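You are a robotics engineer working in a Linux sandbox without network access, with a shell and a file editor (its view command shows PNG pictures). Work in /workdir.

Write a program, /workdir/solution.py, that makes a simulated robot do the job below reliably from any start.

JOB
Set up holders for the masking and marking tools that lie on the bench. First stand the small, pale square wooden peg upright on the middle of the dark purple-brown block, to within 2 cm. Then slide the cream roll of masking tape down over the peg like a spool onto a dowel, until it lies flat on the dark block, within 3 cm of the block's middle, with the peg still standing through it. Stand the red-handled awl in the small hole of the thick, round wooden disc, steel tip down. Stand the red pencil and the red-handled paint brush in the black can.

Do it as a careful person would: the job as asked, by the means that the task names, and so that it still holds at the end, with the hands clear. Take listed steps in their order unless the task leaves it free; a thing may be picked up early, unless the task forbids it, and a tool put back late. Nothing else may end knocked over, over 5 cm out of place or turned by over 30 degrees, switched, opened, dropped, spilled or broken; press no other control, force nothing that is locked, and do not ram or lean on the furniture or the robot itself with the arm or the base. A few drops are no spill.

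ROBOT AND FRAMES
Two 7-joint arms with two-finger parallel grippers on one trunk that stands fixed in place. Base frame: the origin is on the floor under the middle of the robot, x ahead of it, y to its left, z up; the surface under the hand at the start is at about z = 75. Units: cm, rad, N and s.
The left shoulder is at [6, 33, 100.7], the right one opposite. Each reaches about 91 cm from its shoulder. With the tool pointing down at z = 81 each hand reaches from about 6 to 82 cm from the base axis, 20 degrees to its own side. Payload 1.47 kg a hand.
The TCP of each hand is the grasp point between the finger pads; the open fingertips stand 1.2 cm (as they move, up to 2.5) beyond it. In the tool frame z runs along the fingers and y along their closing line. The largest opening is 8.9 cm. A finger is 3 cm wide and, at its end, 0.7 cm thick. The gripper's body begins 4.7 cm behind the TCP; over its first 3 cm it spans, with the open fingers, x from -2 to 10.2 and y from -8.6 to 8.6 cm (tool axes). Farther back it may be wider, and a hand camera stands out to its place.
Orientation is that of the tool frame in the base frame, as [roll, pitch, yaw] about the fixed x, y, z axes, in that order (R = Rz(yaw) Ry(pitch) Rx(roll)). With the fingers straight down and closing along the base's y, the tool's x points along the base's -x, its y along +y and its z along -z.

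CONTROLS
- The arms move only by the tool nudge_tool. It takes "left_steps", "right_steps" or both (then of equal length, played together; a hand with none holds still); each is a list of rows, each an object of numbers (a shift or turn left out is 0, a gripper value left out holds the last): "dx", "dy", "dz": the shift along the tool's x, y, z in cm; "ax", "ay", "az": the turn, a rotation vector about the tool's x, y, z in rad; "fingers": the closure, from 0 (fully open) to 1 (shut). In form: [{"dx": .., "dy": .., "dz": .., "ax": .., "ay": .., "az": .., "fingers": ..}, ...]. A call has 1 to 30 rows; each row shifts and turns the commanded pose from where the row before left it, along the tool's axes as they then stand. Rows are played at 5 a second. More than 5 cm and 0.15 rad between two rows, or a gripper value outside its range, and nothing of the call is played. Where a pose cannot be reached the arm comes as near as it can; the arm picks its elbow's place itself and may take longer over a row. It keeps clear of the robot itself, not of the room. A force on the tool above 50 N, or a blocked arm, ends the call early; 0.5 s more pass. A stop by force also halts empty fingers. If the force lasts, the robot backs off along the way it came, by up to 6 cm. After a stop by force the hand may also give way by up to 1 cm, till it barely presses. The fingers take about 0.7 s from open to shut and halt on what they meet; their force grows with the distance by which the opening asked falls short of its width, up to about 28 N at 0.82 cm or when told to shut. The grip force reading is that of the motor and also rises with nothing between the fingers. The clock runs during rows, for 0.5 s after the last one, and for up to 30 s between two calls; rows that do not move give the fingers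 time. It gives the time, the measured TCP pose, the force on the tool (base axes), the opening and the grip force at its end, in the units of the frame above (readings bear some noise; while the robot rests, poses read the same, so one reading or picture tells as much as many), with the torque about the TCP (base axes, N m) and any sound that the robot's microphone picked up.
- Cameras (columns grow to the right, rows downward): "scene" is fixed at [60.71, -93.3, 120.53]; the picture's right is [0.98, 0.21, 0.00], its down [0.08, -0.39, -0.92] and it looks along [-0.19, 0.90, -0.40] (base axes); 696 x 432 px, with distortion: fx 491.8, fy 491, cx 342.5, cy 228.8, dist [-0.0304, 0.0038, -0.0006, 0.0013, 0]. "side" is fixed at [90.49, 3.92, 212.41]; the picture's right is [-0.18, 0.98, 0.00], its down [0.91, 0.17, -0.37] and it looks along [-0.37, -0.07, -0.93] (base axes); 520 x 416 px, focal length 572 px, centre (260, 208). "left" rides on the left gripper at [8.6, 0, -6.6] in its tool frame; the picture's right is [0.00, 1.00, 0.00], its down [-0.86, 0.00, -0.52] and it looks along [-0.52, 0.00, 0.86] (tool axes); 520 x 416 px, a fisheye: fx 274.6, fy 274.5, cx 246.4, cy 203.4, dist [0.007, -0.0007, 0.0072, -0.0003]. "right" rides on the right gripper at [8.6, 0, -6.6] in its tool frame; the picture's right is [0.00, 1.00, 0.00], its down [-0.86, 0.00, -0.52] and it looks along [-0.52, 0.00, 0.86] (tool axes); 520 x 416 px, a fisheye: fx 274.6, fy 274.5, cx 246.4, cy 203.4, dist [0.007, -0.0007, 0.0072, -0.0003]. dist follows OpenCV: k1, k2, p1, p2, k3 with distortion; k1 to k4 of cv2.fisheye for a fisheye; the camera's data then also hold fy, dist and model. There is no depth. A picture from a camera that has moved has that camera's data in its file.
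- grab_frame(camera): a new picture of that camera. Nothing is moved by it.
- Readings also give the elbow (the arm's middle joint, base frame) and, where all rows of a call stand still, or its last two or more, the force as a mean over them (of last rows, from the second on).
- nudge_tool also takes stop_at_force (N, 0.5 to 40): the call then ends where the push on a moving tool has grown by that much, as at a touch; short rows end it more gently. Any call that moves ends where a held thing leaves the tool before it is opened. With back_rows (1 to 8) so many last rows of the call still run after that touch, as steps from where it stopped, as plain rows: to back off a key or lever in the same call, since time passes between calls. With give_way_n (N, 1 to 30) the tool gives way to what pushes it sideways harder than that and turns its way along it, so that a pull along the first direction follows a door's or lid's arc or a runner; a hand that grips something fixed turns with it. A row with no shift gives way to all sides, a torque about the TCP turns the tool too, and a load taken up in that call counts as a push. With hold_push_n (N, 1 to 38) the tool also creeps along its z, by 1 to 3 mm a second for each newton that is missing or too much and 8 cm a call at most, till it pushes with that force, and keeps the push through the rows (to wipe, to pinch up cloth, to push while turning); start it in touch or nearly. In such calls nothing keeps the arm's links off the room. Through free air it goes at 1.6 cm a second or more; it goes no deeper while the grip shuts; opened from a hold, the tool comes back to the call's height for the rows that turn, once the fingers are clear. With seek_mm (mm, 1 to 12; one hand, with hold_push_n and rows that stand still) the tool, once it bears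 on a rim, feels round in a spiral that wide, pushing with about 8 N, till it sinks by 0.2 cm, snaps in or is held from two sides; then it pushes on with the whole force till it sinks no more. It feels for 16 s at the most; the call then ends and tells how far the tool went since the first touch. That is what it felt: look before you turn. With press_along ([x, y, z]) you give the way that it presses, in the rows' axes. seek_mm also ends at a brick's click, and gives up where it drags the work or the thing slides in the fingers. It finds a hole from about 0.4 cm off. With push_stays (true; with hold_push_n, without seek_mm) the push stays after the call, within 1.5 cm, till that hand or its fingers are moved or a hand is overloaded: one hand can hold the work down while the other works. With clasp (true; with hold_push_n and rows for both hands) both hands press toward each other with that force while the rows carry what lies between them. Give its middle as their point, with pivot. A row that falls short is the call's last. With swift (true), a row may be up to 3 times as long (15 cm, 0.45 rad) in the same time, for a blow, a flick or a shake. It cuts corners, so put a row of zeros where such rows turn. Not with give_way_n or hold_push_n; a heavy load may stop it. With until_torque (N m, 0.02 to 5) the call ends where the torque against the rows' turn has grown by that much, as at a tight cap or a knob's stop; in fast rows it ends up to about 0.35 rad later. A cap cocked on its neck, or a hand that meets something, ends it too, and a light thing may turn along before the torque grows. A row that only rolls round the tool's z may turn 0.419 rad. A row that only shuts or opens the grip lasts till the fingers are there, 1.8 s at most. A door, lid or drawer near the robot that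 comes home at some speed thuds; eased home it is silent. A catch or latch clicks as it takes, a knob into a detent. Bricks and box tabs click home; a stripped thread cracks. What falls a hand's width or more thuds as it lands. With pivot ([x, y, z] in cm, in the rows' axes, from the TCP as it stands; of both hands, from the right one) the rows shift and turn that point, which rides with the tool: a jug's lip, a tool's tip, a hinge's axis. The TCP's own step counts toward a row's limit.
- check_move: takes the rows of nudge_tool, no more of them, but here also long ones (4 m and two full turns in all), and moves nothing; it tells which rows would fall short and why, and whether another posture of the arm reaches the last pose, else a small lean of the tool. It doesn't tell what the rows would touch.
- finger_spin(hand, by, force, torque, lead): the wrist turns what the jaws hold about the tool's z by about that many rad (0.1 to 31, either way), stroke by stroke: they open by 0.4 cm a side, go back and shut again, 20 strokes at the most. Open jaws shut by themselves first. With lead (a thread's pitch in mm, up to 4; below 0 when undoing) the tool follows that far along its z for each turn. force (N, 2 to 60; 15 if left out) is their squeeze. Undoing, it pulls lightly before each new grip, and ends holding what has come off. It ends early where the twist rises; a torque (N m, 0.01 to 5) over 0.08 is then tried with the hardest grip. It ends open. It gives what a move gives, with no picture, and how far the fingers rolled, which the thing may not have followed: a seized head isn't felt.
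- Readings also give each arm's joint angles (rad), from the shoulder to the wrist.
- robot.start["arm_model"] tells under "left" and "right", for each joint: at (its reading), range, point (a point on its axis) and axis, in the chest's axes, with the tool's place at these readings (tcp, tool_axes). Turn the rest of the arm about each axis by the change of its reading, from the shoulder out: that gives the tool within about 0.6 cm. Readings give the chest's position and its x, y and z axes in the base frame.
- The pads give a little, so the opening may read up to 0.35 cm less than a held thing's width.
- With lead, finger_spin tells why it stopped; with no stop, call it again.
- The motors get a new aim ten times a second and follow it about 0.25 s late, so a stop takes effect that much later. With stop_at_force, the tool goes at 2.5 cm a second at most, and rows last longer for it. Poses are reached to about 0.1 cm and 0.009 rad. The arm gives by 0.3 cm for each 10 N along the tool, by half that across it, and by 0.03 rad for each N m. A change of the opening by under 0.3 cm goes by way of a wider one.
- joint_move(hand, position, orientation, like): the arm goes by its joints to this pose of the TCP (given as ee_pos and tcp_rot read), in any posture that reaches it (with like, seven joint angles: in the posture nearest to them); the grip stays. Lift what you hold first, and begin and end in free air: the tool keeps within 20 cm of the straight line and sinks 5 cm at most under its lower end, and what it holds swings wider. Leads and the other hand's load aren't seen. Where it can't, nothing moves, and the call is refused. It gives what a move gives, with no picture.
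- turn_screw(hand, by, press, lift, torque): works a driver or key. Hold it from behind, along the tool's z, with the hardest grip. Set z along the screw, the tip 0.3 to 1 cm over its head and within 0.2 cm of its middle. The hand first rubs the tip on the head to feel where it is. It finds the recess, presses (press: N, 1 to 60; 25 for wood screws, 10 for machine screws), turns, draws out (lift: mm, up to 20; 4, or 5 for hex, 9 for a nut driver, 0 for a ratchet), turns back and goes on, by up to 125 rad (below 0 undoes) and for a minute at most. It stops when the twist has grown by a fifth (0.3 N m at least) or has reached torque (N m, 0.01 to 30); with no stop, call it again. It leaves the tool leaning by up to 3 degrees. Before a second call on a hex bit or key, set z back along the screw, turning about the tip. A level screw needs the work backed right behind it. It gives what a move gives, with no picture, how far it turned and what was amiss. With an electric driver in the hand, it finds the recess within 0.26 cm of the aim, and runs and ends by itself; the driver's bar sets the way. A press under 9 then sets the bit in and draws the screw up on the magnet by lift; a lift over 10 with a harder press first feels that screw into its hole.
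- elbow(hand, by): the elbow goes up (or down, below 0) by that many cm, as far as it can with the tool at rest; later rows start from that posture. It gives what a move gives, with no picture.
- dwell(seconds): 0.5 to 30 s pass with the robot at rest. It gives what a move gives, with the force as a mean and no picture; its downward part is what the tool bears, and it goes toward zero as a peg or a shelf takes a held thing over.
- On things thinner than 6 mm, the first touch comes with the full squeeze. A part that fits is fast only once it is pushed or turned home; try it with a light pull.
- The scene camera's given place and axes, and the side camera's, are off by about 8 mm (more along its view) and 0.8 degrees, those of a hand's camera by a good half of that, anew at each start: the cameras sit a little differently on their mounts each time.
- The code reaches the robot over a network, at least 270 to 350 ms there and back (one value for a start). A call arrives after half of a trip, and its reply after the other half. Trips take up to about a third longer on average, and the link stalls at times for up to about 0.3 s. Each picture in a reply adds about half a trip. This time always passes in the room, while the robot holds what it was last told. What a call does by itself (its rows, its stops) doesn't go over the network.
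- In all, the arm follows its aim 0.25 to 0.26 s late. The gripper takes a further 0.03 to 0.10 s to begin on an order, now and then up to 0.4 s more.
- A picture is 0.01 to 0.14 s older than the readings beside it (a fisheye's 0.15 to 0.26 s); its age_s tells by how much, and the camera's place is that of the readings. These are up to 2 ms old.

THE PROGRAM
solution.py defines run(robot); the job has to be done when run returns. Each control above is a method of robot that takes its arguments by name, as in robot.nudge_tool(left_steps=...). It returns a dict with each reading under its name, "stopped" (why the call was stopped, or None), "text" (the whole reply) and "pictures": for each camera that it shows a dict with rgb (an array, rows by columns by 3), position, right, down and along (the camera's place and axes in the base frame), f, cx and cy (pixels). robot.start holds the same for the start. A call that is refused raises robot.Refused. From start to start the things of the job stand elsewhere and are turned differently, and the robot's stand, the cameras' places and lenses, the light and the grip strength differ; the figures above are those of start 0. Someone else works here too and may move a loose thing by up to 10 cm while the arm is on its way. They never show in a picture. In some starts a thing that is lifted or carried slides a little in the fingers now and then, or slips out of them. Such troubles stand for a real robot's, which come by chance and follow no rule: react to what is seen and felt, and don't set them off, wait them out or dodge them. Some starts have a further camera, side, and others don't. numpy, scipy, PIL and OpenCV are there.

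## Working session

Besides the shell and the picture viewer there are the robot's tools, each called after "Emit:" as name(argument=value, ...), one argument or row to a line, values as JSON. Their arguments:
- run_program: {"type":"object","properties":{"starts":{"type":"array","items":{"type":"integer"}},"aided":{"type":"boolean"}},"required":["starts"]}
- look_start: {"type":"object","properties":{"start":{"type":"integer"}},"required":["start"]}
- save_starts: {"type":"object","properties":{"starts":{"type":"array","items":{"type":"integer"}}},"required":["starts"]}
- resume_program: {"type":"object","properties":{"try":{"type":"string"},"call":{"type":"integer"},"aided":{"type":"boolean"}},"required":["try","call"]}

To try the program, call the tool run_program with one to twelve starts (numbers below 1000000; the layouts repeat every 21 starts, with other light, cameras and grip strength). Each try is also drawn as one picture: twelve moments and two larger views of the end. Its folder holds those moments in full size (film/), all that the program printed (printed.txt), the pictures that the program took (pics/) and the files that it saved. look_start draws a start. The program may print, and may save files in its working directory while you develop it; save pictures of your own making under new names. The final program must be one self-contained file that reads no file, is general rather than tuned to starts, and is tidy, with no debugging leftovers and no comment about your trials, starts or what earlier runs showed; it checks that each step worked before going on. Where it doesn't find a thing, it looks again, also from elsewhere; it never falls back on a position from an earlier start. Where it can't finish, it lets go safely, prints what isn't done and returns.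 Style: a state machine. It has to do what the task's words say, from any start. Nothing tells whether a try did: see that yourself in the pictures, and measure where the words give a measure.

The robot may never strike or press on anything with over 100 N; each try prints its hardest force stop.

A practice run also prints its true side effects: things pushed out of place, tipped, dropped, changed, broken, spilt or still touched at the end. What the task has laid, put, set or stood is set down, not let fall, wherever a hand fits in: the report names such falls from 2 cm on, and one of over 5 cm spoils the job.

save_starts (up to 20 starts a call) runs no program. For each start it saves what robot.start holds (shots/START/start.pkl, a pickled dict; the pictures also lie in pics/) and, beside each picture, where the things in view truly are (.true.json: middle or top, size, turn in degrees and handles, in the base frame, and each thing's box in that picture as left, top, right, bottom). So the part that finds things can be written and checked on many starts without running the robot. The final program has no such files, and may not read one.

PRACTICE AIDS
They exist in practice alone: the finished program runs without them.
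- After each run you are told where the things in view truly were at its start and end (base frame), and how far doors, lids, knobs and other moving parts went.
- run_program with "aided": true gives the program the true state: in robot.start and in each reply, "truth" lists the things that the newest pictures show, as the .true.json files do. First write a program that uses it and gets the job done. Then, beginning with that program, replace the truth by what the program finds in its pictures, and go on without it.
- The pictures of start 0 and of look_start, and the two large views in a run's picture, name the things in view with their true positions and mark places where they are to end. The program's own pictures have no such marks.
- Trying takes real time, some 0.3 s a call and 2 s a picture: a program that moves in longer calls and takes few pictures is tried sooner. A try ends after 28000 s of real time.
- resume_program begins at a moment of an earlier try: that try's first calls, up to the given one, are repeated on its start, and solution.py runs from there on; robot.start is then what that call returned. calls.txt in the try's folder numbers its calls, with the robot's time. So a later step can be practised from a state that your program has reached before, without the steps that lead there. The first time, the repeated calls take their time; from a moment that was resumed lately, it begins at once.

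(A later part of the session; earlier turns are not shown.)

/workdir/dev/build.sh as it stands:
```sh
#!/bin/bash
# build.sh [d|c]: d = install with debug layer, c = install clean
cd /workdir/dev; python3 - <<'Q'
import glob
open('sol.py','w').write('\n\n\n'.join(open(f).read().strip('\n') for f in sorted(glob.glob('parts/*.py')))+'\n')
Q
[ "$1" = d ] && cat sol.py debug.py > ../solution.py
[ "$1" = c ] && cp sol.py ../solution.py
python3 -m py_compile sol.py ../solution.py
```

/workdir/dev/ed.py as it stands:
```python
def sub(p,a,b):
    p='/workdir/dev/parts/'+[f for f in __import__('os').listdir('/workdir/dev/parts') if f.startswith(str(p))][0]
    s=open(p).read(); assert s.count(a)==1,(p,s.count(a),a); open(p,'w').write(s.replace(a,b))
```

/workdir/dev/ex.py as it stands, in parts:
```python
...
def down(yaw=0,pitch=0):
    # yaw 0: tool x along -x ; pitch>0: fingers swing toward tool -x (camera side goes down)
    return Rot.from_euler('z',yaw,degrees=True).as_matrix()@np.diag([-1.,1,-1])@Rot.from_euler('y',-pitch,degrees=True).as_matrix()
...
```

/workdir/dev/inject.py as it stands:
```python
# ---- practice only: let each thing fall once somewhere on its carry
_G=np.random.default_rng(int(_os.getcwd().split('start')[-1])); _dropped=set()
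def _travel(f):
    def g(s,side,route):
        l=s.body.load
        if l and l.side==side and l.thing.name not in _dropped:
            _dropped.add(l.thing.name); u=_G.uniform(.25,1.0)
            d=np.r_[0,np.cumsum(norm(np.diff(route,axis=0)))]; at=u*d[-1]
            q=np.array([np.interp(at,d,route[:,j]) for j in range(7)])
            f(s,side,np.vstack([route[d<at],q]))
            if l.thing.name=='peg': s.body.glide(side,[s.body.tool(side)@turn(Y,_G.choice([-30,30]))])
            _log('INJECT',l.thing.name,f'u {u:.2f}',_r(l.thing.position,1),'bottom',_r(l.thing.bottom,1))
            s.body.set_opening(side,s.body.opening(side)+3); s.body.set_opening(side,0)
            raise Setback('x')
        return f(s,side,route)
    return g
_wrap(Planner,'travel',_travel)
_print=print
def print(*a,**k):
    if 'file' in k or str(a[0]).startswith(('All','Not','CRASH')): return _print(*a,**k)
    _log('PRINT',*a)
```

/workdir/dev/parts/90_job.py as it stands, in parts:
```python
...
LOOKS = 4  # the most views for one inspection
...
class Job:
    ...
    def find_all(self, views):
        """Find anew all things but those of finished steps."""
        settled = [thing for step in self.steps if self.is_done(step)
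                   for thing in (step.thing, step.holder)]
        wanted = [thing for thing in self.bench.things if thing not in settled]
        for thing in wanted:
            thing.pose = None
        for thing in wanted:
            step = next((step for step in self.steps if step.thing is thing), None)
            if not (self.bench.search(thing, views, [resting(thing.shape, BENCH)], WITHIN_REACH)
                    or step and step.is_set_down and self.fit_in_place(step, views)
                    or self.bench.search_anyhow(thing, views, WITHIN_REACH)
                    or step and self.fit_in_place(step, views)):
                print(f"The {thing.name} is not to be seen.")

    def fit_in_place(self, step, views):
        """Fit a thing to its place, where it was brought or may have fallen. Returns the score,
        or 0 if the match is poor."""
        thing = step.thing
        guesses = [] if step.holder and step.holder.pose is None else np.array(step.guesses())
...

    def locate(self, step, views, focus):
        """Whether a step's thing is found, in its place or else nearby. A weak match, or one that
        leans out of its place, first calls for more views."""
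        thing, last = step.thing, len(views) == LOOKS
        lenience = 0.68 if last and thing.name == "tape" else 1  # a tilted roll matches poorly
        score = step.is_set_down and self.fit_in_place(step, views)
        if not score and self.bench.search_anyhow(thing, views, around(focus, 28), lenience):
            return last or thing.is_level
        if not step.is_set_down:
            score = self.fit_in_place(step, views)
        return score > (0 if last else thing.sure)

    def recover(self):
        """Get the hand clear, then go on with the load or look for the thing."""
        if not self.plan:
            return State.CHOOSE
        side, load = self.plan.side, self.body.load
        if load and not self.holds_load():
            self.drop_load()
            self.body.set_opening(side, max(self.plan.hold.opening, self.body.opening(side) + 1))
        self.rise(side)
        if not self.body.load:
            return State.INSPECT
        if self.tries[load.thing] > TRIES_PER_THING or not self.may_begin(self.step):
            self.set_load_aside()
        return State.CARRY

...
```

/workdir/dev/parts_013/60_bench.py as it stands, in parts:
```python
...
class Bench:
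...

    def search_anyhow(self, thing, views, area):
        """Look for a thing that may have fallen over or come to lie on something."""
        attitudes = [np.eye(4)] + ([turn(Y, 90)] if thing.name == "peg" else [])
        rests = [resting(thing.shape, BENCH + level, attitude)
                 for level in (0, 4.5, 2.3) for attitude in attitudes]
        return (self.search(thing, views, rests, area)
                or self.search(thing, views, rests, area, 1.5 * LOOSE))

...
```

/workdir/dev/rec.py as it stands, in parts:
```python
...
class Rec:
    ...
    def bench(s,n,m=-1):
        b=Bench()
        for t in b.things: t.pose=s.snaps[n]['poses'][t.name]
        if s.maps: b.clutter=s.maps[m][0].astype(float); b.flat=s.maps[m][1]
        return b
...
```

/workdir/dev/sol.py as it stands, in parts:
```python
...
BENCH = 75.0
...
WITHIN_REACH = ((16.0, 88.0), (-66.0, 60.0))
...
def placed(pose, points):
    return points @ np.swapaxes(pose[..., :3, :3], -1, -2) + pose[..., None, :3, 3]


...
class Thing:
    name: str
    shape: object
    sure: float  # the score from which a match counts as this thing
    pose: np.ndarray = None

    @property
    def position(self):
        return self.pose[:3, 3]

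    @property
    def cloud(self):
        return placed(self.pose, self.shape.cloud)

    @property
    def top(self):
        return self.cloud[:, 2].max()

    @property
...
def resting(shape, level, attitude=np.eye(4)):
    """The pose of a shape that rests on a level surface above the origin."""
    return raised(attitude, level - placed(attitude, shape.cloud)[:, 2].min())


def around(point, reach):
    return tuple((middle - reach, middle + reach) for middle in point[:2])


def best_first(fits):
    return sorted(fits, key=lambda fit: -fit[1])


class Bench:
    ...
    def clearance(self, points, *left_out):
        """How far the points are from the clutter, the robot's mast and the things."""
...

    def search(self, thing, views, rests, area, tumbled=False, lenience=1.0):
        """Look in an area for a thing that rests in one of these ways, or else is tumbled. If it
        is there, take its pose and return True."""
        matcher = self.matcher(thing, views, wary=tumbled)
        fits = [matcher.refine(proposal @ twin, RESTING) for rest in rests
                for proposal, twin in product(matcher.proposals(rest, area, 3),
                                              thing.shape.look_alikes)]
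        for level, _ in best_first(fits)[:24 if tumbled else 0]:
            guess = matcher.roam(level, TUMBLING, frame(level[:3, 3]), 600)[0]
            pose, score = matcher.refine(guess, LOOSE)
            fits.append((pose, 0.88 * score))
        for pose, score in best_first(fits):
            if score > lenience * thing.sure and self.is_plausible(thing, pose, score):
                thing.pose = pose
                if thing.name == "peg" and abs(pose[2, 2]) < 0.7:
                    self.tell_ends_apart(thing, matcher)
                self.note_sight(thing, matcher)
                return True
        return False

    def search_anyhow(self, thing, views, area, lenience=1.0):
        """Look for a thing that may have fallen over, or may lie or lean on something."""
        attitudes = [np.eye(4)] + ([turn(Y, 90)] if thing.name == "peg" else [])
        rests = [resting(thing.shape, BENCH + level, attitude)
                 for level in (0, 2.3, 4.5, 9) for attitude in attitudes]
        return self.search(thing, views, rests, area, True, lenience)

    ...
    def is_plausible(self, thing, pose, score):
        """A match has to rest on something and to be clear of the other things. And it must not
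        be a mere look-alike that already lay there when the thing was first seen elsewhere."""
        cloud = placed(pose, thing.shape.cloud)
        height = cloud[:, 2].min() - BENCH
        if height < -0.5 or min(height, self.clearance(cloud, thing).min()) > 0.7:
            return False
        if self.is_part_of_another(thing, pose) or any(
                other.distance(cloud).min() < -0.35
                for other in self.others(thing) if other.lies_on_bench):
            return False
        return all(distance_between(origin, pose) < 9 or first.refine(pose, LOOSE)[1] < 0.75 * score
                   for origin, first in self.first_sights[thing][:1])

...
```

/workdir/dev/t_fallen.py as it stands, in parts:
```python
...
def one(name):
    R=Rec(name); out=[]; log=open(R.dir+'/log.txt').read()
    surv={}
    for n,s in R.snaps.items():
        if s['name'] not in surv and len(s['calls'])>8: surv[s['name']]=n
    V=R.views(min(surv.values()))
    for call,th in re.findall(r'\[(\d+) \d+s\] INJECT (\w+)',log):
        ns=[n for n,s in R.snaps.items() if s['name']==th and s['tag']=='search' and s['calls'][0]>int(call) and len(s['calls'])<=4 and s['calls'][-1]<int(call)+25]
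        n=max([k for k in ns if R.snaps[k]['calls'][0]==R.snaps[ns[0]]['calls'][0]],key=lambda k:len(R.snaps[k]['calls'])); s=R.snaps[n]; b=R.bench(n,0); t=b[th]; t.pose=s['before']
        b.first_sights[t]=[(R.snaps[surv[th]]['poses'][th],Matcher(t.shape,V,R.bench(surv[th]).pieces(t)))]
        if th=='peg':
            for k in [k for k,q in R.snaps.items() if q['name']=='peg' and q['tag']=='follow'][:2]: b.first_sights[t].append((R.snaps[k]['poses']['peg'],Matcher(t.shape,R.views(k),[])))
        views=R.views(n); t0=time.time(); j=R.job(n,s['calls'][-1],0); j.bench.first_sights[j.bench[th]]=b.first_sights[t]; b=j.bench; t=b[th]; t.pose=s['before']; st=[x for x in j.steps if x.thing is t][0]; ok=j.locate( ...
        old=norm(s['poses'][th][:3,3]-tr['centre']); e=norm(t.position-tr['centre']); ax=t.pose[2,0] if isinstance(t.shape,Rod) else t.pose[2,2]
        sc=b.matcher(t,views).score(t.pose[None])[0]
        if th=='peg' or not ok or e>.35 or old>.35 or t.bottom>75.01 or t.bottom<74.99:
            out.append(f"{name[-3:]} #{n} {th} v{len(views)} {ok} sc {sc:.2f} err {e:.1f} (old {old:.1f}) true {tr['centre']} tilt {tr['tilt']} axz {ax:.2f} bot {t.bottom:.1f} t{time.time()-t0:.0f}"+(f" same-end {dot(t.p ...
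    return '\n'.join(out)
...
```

View /tmp/m.png

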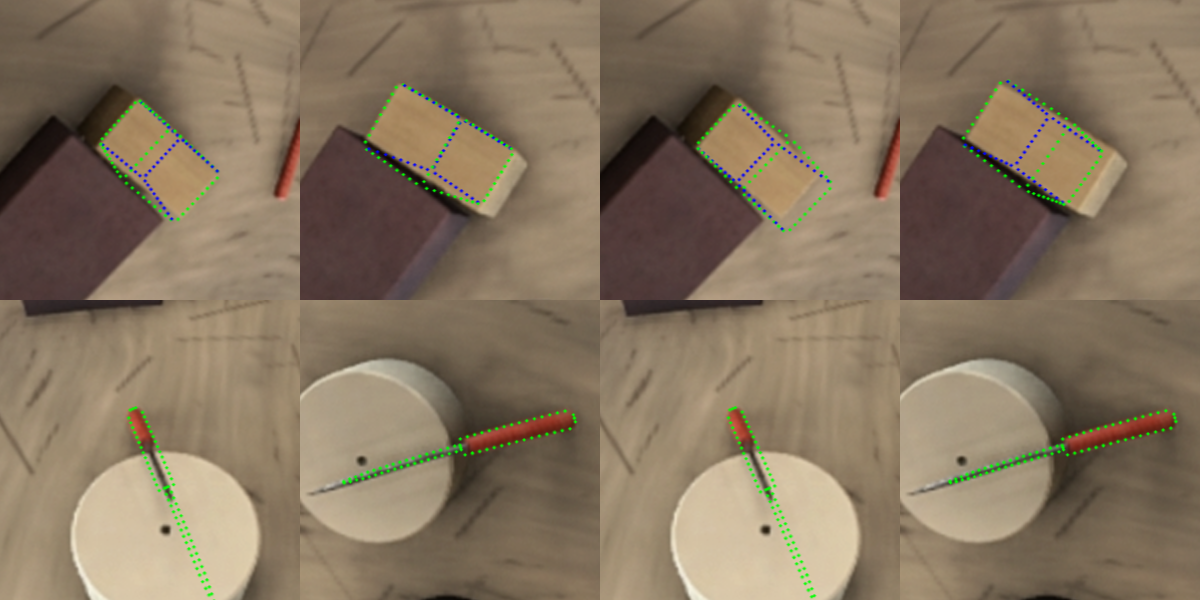

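```bash
cd /workdir/dev; cat > /tmp/e.py <<'E'
from ed import sub
sub(20,'''    @property
    def is_level(self):
        return np.abs(self.pose[2, :3]).max() > 0.9995

''','')
sub(60,'''    def search(self, thing, views, rests, area, tumbled=False, lenience=1.0):''','''    def search(self, thing, views, rests, area, tumbled=False):''')
sub(60,'''        for pose, score in best_first(fits):
            if score > lenience * thing.sure and self''','''        lenience = 0.68 if tumbled and thing.name == "tape" else 1  # a tilted roll matches poorly
        for pose, score in best_first(fits):
            if score > lenience * thing.sure and self''')
sub(60,"def search_anyhow(self, thing, views, area, lenience=1.0):","def search_anyhow(self, thing, views, area):")
sub(60,"return self.search(thing, views, rests, area, True, lenience)","return self.search(thing, views, rests, area, tumbled=True)")
sub(60,'''        """A match has to rest on something and to be clear of the other things. And it must not
        be a mere look-alike that already lay there when the thing was first seen elsewhere."""
        cloud = placed(pose, thing.shape.cloud)
        height = cloud[:, 2].min() - BENCH
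        if height < -0.5 or min(height, self.clearance(cloud, thing).min()) > 0.7:
            return False
''','''        """A match has to lie level on the bench or to rest on something, without being in it. And
        it must not be a look-alike that already lay there when the thing was first seen."""
        cloud = placed(pose, thing.shape.cloud)
        height = cloud[:, 2].min() - BENCH
        lies_level = height < 0.7 and np.abs(pose[2, :3]).max() > 0.9995
        if height < -0.5 or not (lies_level or self.clearance(cloud, thing).min() < 0.7):
            return False
''')
sub(90,'''            if not (self.bench.search(thing, views, [resting(thing.shape, BENCH)], WITHIN_REACH)
                    or step and step.is_set_down and self.fit_in_place(step, views)
                    or self.bench.search_anyhow(thing, views, WITHIN_REACH)
                    or step and self.fit_in_place(step, views)):
                print(f"The {thing.name} is not to be seen.")
''','''            if not (self.bench.search(thing, views, [resting(thing.shape, BENCH)], WITHIN_REACH)
                    or step and self.find(step, views, WITHIN_REACH)):
                print(f"The {thing.name} is not to be seen.")

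    def find(self, step, views, area):
        """Look for a step's thing in an area and in its place; there first if it was set down."""
        return (step.is_set_down and self.fit_in_place(step, views)
                or self.bench.search_anyhow(step.thing, views, area)
                or self.fit_in_place(step, views))
''')
s=open('parts/90_job.py').read()
a=s.index('    def locate(self'); b=s.index('    def recover(self')
s=s[:a]+'''    def locate(self, step, views, focus):
        """Whether a step's thing is found. Before the last view, only a clear match counts, and
        only where the thing was set down."""
        if len(views) < LOOKS:
            return step.is_set_down and self.fit_in_place(step, views) > step.thing.sure
        return self.find(step, views, around(focus, 28))

'''+s[b:]
open('parts/90_job.py','w').write(s)
E
PYTHONPATH=. python3 /tmp/e.py && bash build.sh; sed -i 's/ok=j.locate(st,views,t.position.copy())/ok=bool(j.find(st,views,around(t.position.copy(),28)))/' t_fallen.py; OMP_NUM_THREADS=1 timeout 570 python3 t_fallen.py '014_start*'; cat mock.py
```

```text
312 #16 peg v2 True sc 0.50 err 0.1 (old 0.1) true [41.8, 3.5, 76.9] tilt 90 axz -0.00 bot 74.8 t14 same-end -1
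313 #12 peg v2 True sc 0.65 err 0.1 (old 0.2) true [44.9, 17.2, 76.9] tilt 90 axz 0.00 bot 75.0 t20 same-end 1
313 #61 pencil v4 True sc 0.81 err 0.2 (old 15.5) true [55.1, -15.2, 83.2] tilt 97 axz 0.89 bot 75.5 t28
314 #12 peg v2 True sc 0.53 err 0.1 (old 0.1) true [33.4, 26.7, 78.9] tilt 180 axz 1.00 bot 75.0 t18 same-end 1
315 #12 peg v2 True sc 0.58 err 0.2 (old 0.2) true [65.2, -0.2, 77.0] tilt 90 axz -0.00 bot 74.8 t15 same-end 1
315 #64 pencil v4 True sc 0.74 err 0.1 (old 19.0) true [59.4, -16.9, 82.5] tilt 71 axz -0.81 bot 75.5 t22
316 #15 peg v3 True sc 0.45 err 0.3 (old 0.3) true [42.9, -19.8, 76.9] tilt 90 axz -0.00 bot 74.8 t18 same-end 1
316 #33 tape v4 True sc 0.43 err 0.1 (old 9.3) true [35.3, 4.8, 85.1] tilt 57 axz 0.55 bot 79.8 t8
316 #88 pencil v2 True sc 0.82 err 0.2 (old 1.8) true [61.2, -21.0, 76.0] tilt 44 axz 0.04 bot 75.2 t11
317 #12 peg v2 True sc 0.50 err 0.1 (old 0.1) true [50.5, 1.3, 76.9] tilt 90 axz 0.00 bot 75.0 t14 same-end -1
317 #26 tape v2 True sc 0.83 err 0.1 (old 0.1) true [39.7, 7.1, 80.7] tilt 0 axz 1.00 bot 79.5 t5
318 #18 peg v4 False sc 0.00 err 93.8 (old 93.8) true [32.3, -27.9, 1.9] tilt 90 axz 0.87 bot 86.6 t25 same-end 1
318 #67 awl v2 True sc 0.78 err 5.0 (old 13.1) true [43.9, -19.7, 79.8] tilt 127 axz -0.06 bot 74.6 t8
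318 #147 brush v2 True sc 0.75 err 0.3 (old 0.4) true [53.1, -31.4, 75.6] tilt 179 axz 0.00 bot 75.0 t13
319 #12 peg v2 True sc 0.60 err 0.3 (old 0.6) true [40.9, -3.3, 77.5] tilt 98 axz -0.13 bot 74.6 t15 same-end -1
319 #28 tape v3 True sc 0.55 err 0.2 (old 13.5) true [31.6, 13.4, 78.5] tilt 26 axz 0.91 bot 75.1 t7
320 #12 peg v2 True sc 0.52 err 0.5 (old 0.5) true [53.9, -1.3, 77.3] tilt 89 axz 0.00 bot 74.9 t17 same-end 1
320 #26 tape v2 True sc 0.69 err 0.7 (old 0.7) true [45.6, 8.0, 76.9] tilt 7 axz 1.00 bot 75.0 t3
320 #44 awl v2 True sc 0.76 err 0.0 (old 0.0) true [53.4, -19.3, 80.0] tilt 89 axz -0.00 bot 79.5 t12
321 #12 peg v2 True sc 0.55 err 1.9 (old 0.2) true [47.8, 10.6, 77.0] tilt 90 axz 1.00 bot 75.0 t14 same-end -0
321 #46 awl v2 False sc 0.07 err 91.1 (old 85.6) true [18.4, -14.5, 5.0] tilt 89 axz -0.68 bot 85.8 t9
321 #149 brush v2 True sc 0.73 err 0.4 (old 0.4) true [82.5, -15.2, 75.7] tilt 1 axz -0.00 bot 75.0 t15
"""mock.py SEED world...  (seed 0 = as seen; else things are moved by up to 10 cm and turned)"""
from rec import *
import os,time,io,contextlib
def world(name):
    f=f'/tmp/w_{name}.pkl'
    if not os.path.exists(f):
        R=Rec(sorted(glob.glob(f"/workdir/runs/*_start{name}"))[-1].split("/")[-1]); n=[k for k,s in R.snaps.items() if len(s['calls'])>8][:8][-1]
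        pickle.dump((R.snaps[n]['poses'],R.maps[0],R.start),open(f,'wb'))
    return pickle.load(open(f,'rb'))
class Mock:
    class Refused(Exception): pass
    def __init__(s,start):
        s.start=start; s.r=dict(start); s.arms={h:Arm(h,start) for h in SIDES}; s.travel=0; s.moves=0; s.minroom=9
    def put(s,h,q):
        T=s.arms[h].forward(q[None])[0][0]; s.travel+=np.abs(q-s.r[h+'_joint angles']).max()
        s.minroom=min(s.minroom,np.minimum(q-s.arms[h].low,s.arms[h].high-q).min())
        s.r=dict(s.r); s.r.update({h+'_joint angles':q,h+'_ee_pos':T[:3,3],h+'_tcp_rot':Rotation.from_matrix(T[:3,:3]).as_euler('xyz'),'stopped':None})
    def joint_move(s,hand,position,orientation,like):
        s.moves+=1; s.put(hand,np.array(like)); return s.r
    def nudge_tool(s,left_steps=None,right_steps=None,stop_at_force=None):
        h='left' if left_steps else 'right'; s.r['stopped']=None
        for r in left_steps or right_steps:
            if 'fingers' in r: s.r[h+'_grip_width']=8.88*(1-r['fingers']) or s.shut(); continue
            q=np.array(s.r[h+'_joint angles']); T=s.arms[h].forward(q[None])[0][0]@frame([r['dx'],r['dy'],r['dz']],Rotation.from_rotvec([r['ax'],r['ay'],r['az']]).as_matrix())
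            s.put(h,s.arms[h].solve(T[None],q[None],5)[0][0])
            if stop_at_force==3 and r['dx']**2+r['dy']**2+r['dz']**2<.0121 and r is (left_steps or right_steps)[7]: s.r['stopped']='force'; break
        return s.r
class J(Job):
    def survey(s):
        s.surveys=9
        if s.plan is None and s.bench.things[0].pose is None:
            for t in s.bench.things: t.pose=s.poses[t.name]
            s.bench.clutter,s.bench.flat=s.map[0].astype(float),s.map[1]
            if s.seed:
                g=np.random.default_rng(s.seed)
                for t in s.bench.things:
                    p0=t.pose
                    if t.name=='peg' and s.seed%2: p0=shift(*p0[:2,3])@resting(t.shape,BENCH,turn(Y,90))
                    for k in range(300):
                        t.pose=shift(*p0[:2,3]+g.uniform(-9,9,2))@turn(Z,g.uniform(0,360))@shift(*-p0[:2,3])@p0; c=t.cloud
                        ij=np.rint(c-s.bench.cells[0,0]).astype(int)
                        if c[:,0].min()>33 and c[:,0].max()<75 and abs(c[:,1]).max()<58 and s.bench.flat[ij[:,0],ij[:,1]].all() and s.bench.clearance(c,t).min()>1.5: break
                    else: t.pose=p0
        return State.CHOOSE
    def fit_in_place(s,step,*a):
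        if step.place is None: return False
        if step is s.step and step.thing.name=='pencil' and step.holder:
            G=step.guesses(); d=-unit(s.hand[:3,2]*(1,1,0)); up=G[:,:3,0]*np.sign(G[:,2:3,0]); 
            step.thing.pose=G[np.argmax(-up@(turn(Z,RANDOM.normal()*20)[:3,:3]@d)-norm((G[:,:3,3]-step.holder.position)[:,:2])*.1)]
        return True
    def choose(s):
        t=time.time(); r=super().choose()
        if r is State.SURVEY: print({t.name:t.pose[:3,[0,3]].T.round(1).tolist() for t in s.bench.things})
        if r is State.APPROACH:
            p=s.plan; w=p.options.cheapest_from(s.body.joints(p.side))[0]
            print(f'  {s.step.words[:22]:22} {p.side:5} hold {p.hold.cost:.1f} cost {p.cost:4.1f} room {s.planner.hand_room(w,p.hold.opening,s.step.thing):.1f} t {time.time()-t:.0f}',end=' ')
        return r
    def release(s):
        l=s.body.load; s.hand=s.body.tool(l.side); print('| room %.1f'%min(s.planner.hand_room(s.way,s.body.opening(l.side)+s.step.leeway,l.thing,s.step.brushed,floor=70),s.planner.load_room(s.way,l,s.step.holder,s.step.brushed)))
        return super().release()
class V0:
    def __init__(s,T): s.eye=(T@CAMERA)[:3,3]
_ac=Planner.aim_camera
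def ac(s,side,focus,wish,*a):
    t=time.time(); r=_ac(s,side,focus,wish,*a)
    if s.body.load:
        e=(s.body.tool(side)@CAMERA)[:3,3]-focus; print(f'obs {r} d{norm(e):.0f} el{np.degrees(np.arcsin(unit(e)[2])):.0f} across {abs(unit(e*(1,1,0))@s.body.tool(other_side(side))[:3,1]):.2f} t{time.time()-t:.0f}',end=' ')
    elif not r: print('AIM FAILED')
    return r
Planner.aim_camera=ac; StandAwl.sharpen=lambda *a:None
def one(arg):
    seed,name=arg; out=io.StringIO()
    with contextlib.redirect_stdout(out):
        poses,mp,st=world(name); m=Mock(st); j=J(m); j.poses,j.map,j.seed=poses,mp,seed; m.shut=lambda: j.plan.hold.width
        j.body.look=lambda side,*a: V0(j.body.tool(side)); j.bench.follow=j.bench.follow_held=j.bench.search_anyhow=lambda *a: True; j.bench.glance_over=lambda *a: None
        t=time.time(); print('####',name,seed)
        try: j.run()
        except Exception: import traceback; print(traceback.format_exc())
        print(f' time {time.time()-t:.0f} travel {m.travel:.0f} moves {m.moves} joint room {m.minroom:.2f}')
    return '\n'.join(l for l in out.getvalue().split('\n') if not l.endswith(': done'))
if __name__=='__main__':
    from multiprocessing import Pool
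    with Pool(int(os.environ.get('P',3))) as p:
        for o in p.imap(one,[(int(s),n) for s in sys.argv[1].split(',') for n in sys.argv[2:]]): print(o,end='',flush=True)
```

```bash
cd /workdir/dev; OMP_NUM_THREADS=1 P=2 timeout 575 python3 mock.py 1,3 226 227 230 229 2>&1 | cut -c1-150
```

```text
#### 226 1
  stand the peg on the b left  hold 4.0 cost  7.1 room 2.8 t 1 obs True d27 el30 across 0.97 t1 | room 2.2
  slide the tape over th left  hold 0.0 cost  4.4 room 2.6 t 3 obs True d27 el30 across 0.96 t1 | room 0.9
  stand the awl in the d right hold 0.8 cost  3.0 room 4.3 t 1 obs True d27 el30 across 0.98 t1 | room 6.0
  stand the pencil in th right hold 1.8 cost  6.5 room 4.4 t 4 obs True d33 el30 across 0.74 t1 | room 1.3
Traceback (most recent call last):
  File "/workdir/dev/mock.py", line 77, in one
    try: j.run()
         ~~~~~^^
  File "/workdir/dev/sol.py", line 1729, in run
    state = getattr(self, state.name.lower())()
  File "/workdir/dev/sol.py", line 2049, in inspect
    missing = [other for other in missing if not self.locate(other, views, focus)]
                                                 ~~~~~~~~~~~^^^^^^^^^^^^^^^^^^^^^
  File "/workdir/dev/sol.py", line 2062, in locate
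    return step.is_set_down and self.fit_in_place(step, views) > step.thing.sure
                                ~~~~~~~~~~~~~~~~~^^^^^^^^^^^^^
  File "/workdir/dev/mock.py", line 48, in fit_in_place
    G=step.guesses(); d=-unit(s.hand[:3,2]*(1,1,0)); up=G[:,:3,0]*np.sign(G[:,2:3,0]);
                                                        ~^^^^^^^^
TypeError: list indices must be integers or slices, not tuple

 time 25 travel 40 moves 44 joint room 0.45
#### 227 1
  stand the peg on the b left  hold 4.6 cost  6.7 room 3.6 t 1 obs True d27 el30 across 0.98 t1 | room 4.1
  slide the tape over th right hold 0.0 cost  4.9 room 19.7 t 2 obs True d40 el30 across 0.98 t1 | room 0.9
  stand the awl in the d right hold 0.8 cost  5.1 room 1.1 t 1 obs True d27 el30 across 0.97 t1 | room 3.8
  stand the pencil in th right hold 1.3 cost  5.9 room 4.0 t 9 obs True d33 el30 across 0.95 t1 | room 1.7
Traceback (most recent call last):
  File "/workdir/dev/mock.py", line 77, in one
    try: j.run()
         ~~~~~^^
  File "/workdir/dev/sol.py", line 1729, in run
    state = getattr(self, state.name.lower())()
  File "/workdir/dev/sol.py", line 2049, in inspect
    missing = [other for other in missing if not self.locate(other, views, focus)]
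                                                 ~~~~~~~~~~~^^^^^^^^^^^^^^^^^^^^^
  File "/workdir/dev/sol.py", line 2062, in locate
    return step.is_set_down and self.fit_in_place(step, views) > step.thing.sure
                                ~~~~~~~~~~~~~~~~~^^^^^^^^^^^^^
  File "/workdir/dev/mock.py", line 48, in fit_in_place
    G=step.guesses(); d=-unit(s.hand[:3,2]*(1,1,0)); up=G[:,:3,0]*np.sign(G[:,2:3,0]);
                                                        ~^^^^^^^^
TypeError: list indices must be integers or slices, not tuple

 time 31 travel 45 moves 50 joint room 0.45
#### 230 1
  stand the peg on the b right hold 4.0 cost  6.7 room 2.5 t 1 obs True d27 el30 across 0.87 t1 | room 3.0
  slide the tape over th left  hold 0.0 cost  5.7 room 12.5 t 3 obs True d27 el30 across 0.88 t1 | room 0.9
  stand the awl in the d right hold 0.8 cost  4.5 room 1.6 t 1 obs True d40 el60 across 0.97 t1 | room 6.0
  stand the pencil in th right hold 0.8 cost  5.4 room 1.8 t 4 obs True d27 el30 across 0.95 t1 | room 1.4
Traceback (most recent call last):
  File "/workdir/dev/mock.py", line 77, in one
    try: j.run()
         ~~~~~^^
  File "/workdir/dev/sol.py", line 1729, in run
    state = getattr(self, state.name.lower())()
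  File "/workdir/dev/sol.py", line 2049, in inspect
    missing = [other for other in missing if not self.locate(other, views, focus)]
                                                 ~~~~~~~~~~~^^^^^^^^^^^^^^^^^^^^^
  File "/workdir/dev/sol.py", line 2062, in locate
    return step.is_set_down and self.fit_in_place(step, views) > step.thing.sure
                                ~~~~~~~~~~~~~~~~~^^^^^^^^^^^^^
  File "/workdir/dev/mock.py", line 48, in fit_in_place
    G=step.guesses(); d=-unit(s.hand[:3,2]*(1,1,0)); up=G[:,:3,0]*np.sign(G[:,2:3,0]);
                                                        ~^^^^^^^^
TypeError: list indices must be integers or slices, not tuple

 time 26 travel 38 moves 42 joint room 0.30
#### 229 1
  stand the peg on the b left  hold 4.6 cost  7.7 room 2.1 t 2 obs True d33 el30 across 0.91 t1 | room 3.1
  slide the tape over th left  hold 0.0 cost  6.3 room 1.3 t 3 obs True d27 el30 across 0.84 t1 | room 0.9
  stand the awl in the d right hold 0.8 cost  4.3 room 1.6 t 1 obs True d27 el30 across 0.97 t1 | room 6.0
  stand the pencil in th right hold 1.8 cost  6.1 room 5.8 t 5 obs True d27 el30 across 0.99 t1 | room 1.4
Traceback (most recent call last):
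  File "/workdir/dev/mock.py", line 77, in one
    try: j.run()
         ~~~~~^^
  File "/workdir/dev/sol.py", line 1729, in run
    state = getattr(self, state.name.lower())()
  File "/workdir/dev/sol.py", line 2049, in inspect
    missing = [other for other in missing if not self.locate(other, views, focus)]
                                                 ~~~~~~~~~~~^^^^^^^^^^^^^^^^^^^^^
  File "/workdir/dev/sol.py", line 2062, in locate
    return step.is_set_down and self.fit_in_place(step, views) > step.thing.sure
                                ~~~~~~~~~~~~~~~~~^^^^^^^^^^^^^
  File "/workdir/dev/mock.py", line 48, in fit_in_place
    G=step.guesses(); d=-unit(s.hand[:3,2]*(1,1,0)); up=G[:,:3,0]*np.sign(G[:,2:3,0]);
                                                        ~^^^^^^^^
TypeError: list indices must be integers or slices, not tuple

 time 28 travel 41 moves 44 joint room 0.39
#### 226 3
  stand the peg on the b left  hold 3.8 cost  6.4 room 2.4 t 0 obs True d33 el45 across 0.94 t1 | room 4.1
  slide the tape over th right hold 0.0 cost  4.0 room 3.3 t 3 obs True d27 el30 across 0.95 t1 | room 0.9
  stand the awl in the d right hold 0.8 cost  4.3 room 1.5 t 1 obs True d27 el30 across 0.97 t1 | room 6.0
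  stand the pencil in th right hold 1.8 cost  5.7 room 4.2 t 3 obs True d27 el30 across 0.95 t1 | room 1.3
Traceback (most recent call last):
  File "/workdir/dev/mock.py", line 77, in one
    try: j.run()
         ~~~~~^^
  File "/workdir/dev/sol.py", line 1729, in run
    state = getattr(self, state.name.lower())()
  File "/workdir/dev/sol.py", line 2049, in inspect
    missing = [other for other in missing if not self.locate(other, views, focus)]
                                                 ~~~~~~~~~~~^^^^^^^^^^^^^^^^^^^^^
  File "/workdir/dev/sol.py", line 2062, in locate
    return step.is_set_down and self.fit_in_place(step, views) > step.thing.sure
                                ~~~~~~~~~~~~~~~~~^^^^^^^^^^^^^
  File "/workdir/dev/mock.py", line 48, in fit_in_place
    G=step.guesses(); d=-unit(s.hand[:3,2]*(1,1,0)); up=G[:,:3,0]*np.sign(G[:,2:3,0]);
                                                        ~^^^^^^^^
TypeError: list indices must be integers or slices, not tuple

 time 28 travel 36 moves 42 joint room 0.33
#### 227 3
  stand the peg on the b left  hold 4.6 cost  6.6 room 4.3 t 0 obs True d33 el30 across 0.77 t1 | room 3.8
  slide the tape over th left  hold 0.0 cost  4.6 room 5.8 t 4 obs True d27 el30 across 1.00 t1 | room 0.9
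  stand the awl in the d right hold 0.8 cost  3.7 room 3.2 t 1 obs True d27 el30 across 0.98 t1 | room 2.3
  stand the pencil in th right hold 1.8 cost  5.7 room 5.0 t 9 obs True d27 el30 across 0.79 t1 | room 1.3
Traceback (most recent call last):
  File "/workdir/dev/mock.py", line 77, in one
    try: j.run()
         ~~~~~^^
  File "/workdir/dev/sol.py", line 1729, in run
    state = getattr(self, state.name.lower())()
  File "/workdir/dev/sol.py", line 2049, in inspect
    missing = [other for other in missing if not self.locate(other, views, focus)]
                                                 ~~~~~~~~~~~^^^^^^^^^^^^^^^^^^^^^
  File "/workdir/dev/sol.py", line 2062, in locate
    return step.is_set_down and self.fit_in_place(step, views) > step.thing.sure
                                ~~~~~~~~~~~~~~~~~^^^^^^^^^^^^^
  File "/workdir/dev/mock.py", line 48, in fit_in_place
    G=step.guesses(); d=-unit(s.hand[:3,2]*(1,1,0)); up=G[:,:3,0]*np.sign(G[:,2:3,0]);
                                                        ~^^^^^^^^
TypeError: list indices must be integers or slices, not tuple

 time 36 travel 40 moves 43 joint room 0.42
#### 230 3
  stand the peg on the b right hold 3.8 cost  6.1 room 9.0 t 1 obs True d27 el30 across 0.97 t1 | room 4.1
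  slide the tape over th left  hold 0.0 cost  5.3 room 12.5 t 3 obs True d33 el30 across 0.97 t1 | room 0.9
  stand the awl in the d right hold 0.8 cost  4.1 room 2.2 t 1 obs True d40 el60 across 0.97 t1 | room 3.5
  stand the pencil in th right hold 0.8 cost  6.6 room 1.0 t 7 obs True d27 el30 across 0.93 t1 | room 1.4
Traceback (most recent call last):
  File "/workdir/dev/mock.py", line 77, in one
    try: j.run()
         ~~~~~^^
  File "/workdir/dev/sol.py", line 1729, in run
    state = getattr(self, state.name.lower())()
  File "/workdir/dev/sol.py", line 2049, in inspect
    missing = [other for other in missing if not self.locate(other, views, focus)]
                                                 ~~~~~~~~~~~^^^^^^^^^^^^^^^^^^^^^
  File "/workdir/dev/sol.py", line 2062, in locate
    return step.is_set_down and self.fit_in_place(step, views) > step.thing.sure
                                ~~~~~~~~~~~~~~~~~^^^^^^^^^^^^^
  File "/workdir/dev/mock.py", line 48, in fit_in_place
    G=step.guesses(); d=-unit(s.hand[:3,2]*(1,1,0)); up=G[:,:3,0]*np.sign(G[:,2:3,0]);
                                                        ~^^^^^^^^
TypeError: list indices must be integers or slices, not tuple

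 time 35 travel 40 moves 42 joint room 0.30
#### 229 3
  stand the peg on the b left  hold 4.0 cost  7.7 room 1.3 t 2 obs True d27 el30 across 0.97 t1 | room 3.0
  slide the tape over th left  hold 0.0 cost  5.4 room 1.3 t 3 obs True d27 el30 across 0.92 t1 | room 0.9
  stand the awl in the d right hold 1.3 cost  4.1 room 2.2 t 1 obs True d27 el30 across 0.97 t1 | room 6.6
  stand the pencil in th right hold 0.8 cost  6.2 room 4.3 t 14 obs True d33 el30 across 0.74 t1 | room 1.4
Traceback (most recent call last):
  File "/workdir/dev/mock.py", line 77, in one
    try: j.run()
         ~~~~~^^
  File "/workdir/dev/sol.py", line 1729, in run
    state = getattr(self, state.name.lower())()
  File "/workdir/dev/sol.py", line 2049, in inspect
    missing = [other for other in missing if not self.locate(other, views, focus)]
                                                 ~~~~~~~~~~~^^^^^^^^^^^^^^^^^^^^^
  File "/workdir/dev/sol.py", line 2062, in locate
    return step.is_set_down and self.fit_in_place(step, views) > step.thing.sure
                                ~~~~~~~~~~~~~~~~~^^^^^^^^^^^^^
  File "/workdir/dev/mock.py", line 48, in fit_in_place
    G=step.guesses(); d=-unit(s.hand[:3,2]*(1,1,0)); up=G[:,:3,0]*np.sign(G[:,2:3,0]);
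                                                        ~^^^^^^^^
TypeError: list indices must be integers or slices, not tuple

 time 46 travel 40 moves 44 joint room 0.23
```

```bash
cd /workdir/dev; sed -i 's/G=step.guesses();/G=np.array(step.guesses());/' mock.py; bash build.sh; cat sol.py debug.py inject.py > ../solution.py; python3 -m py_compile ../solution.py
```

```text
(no output)
```

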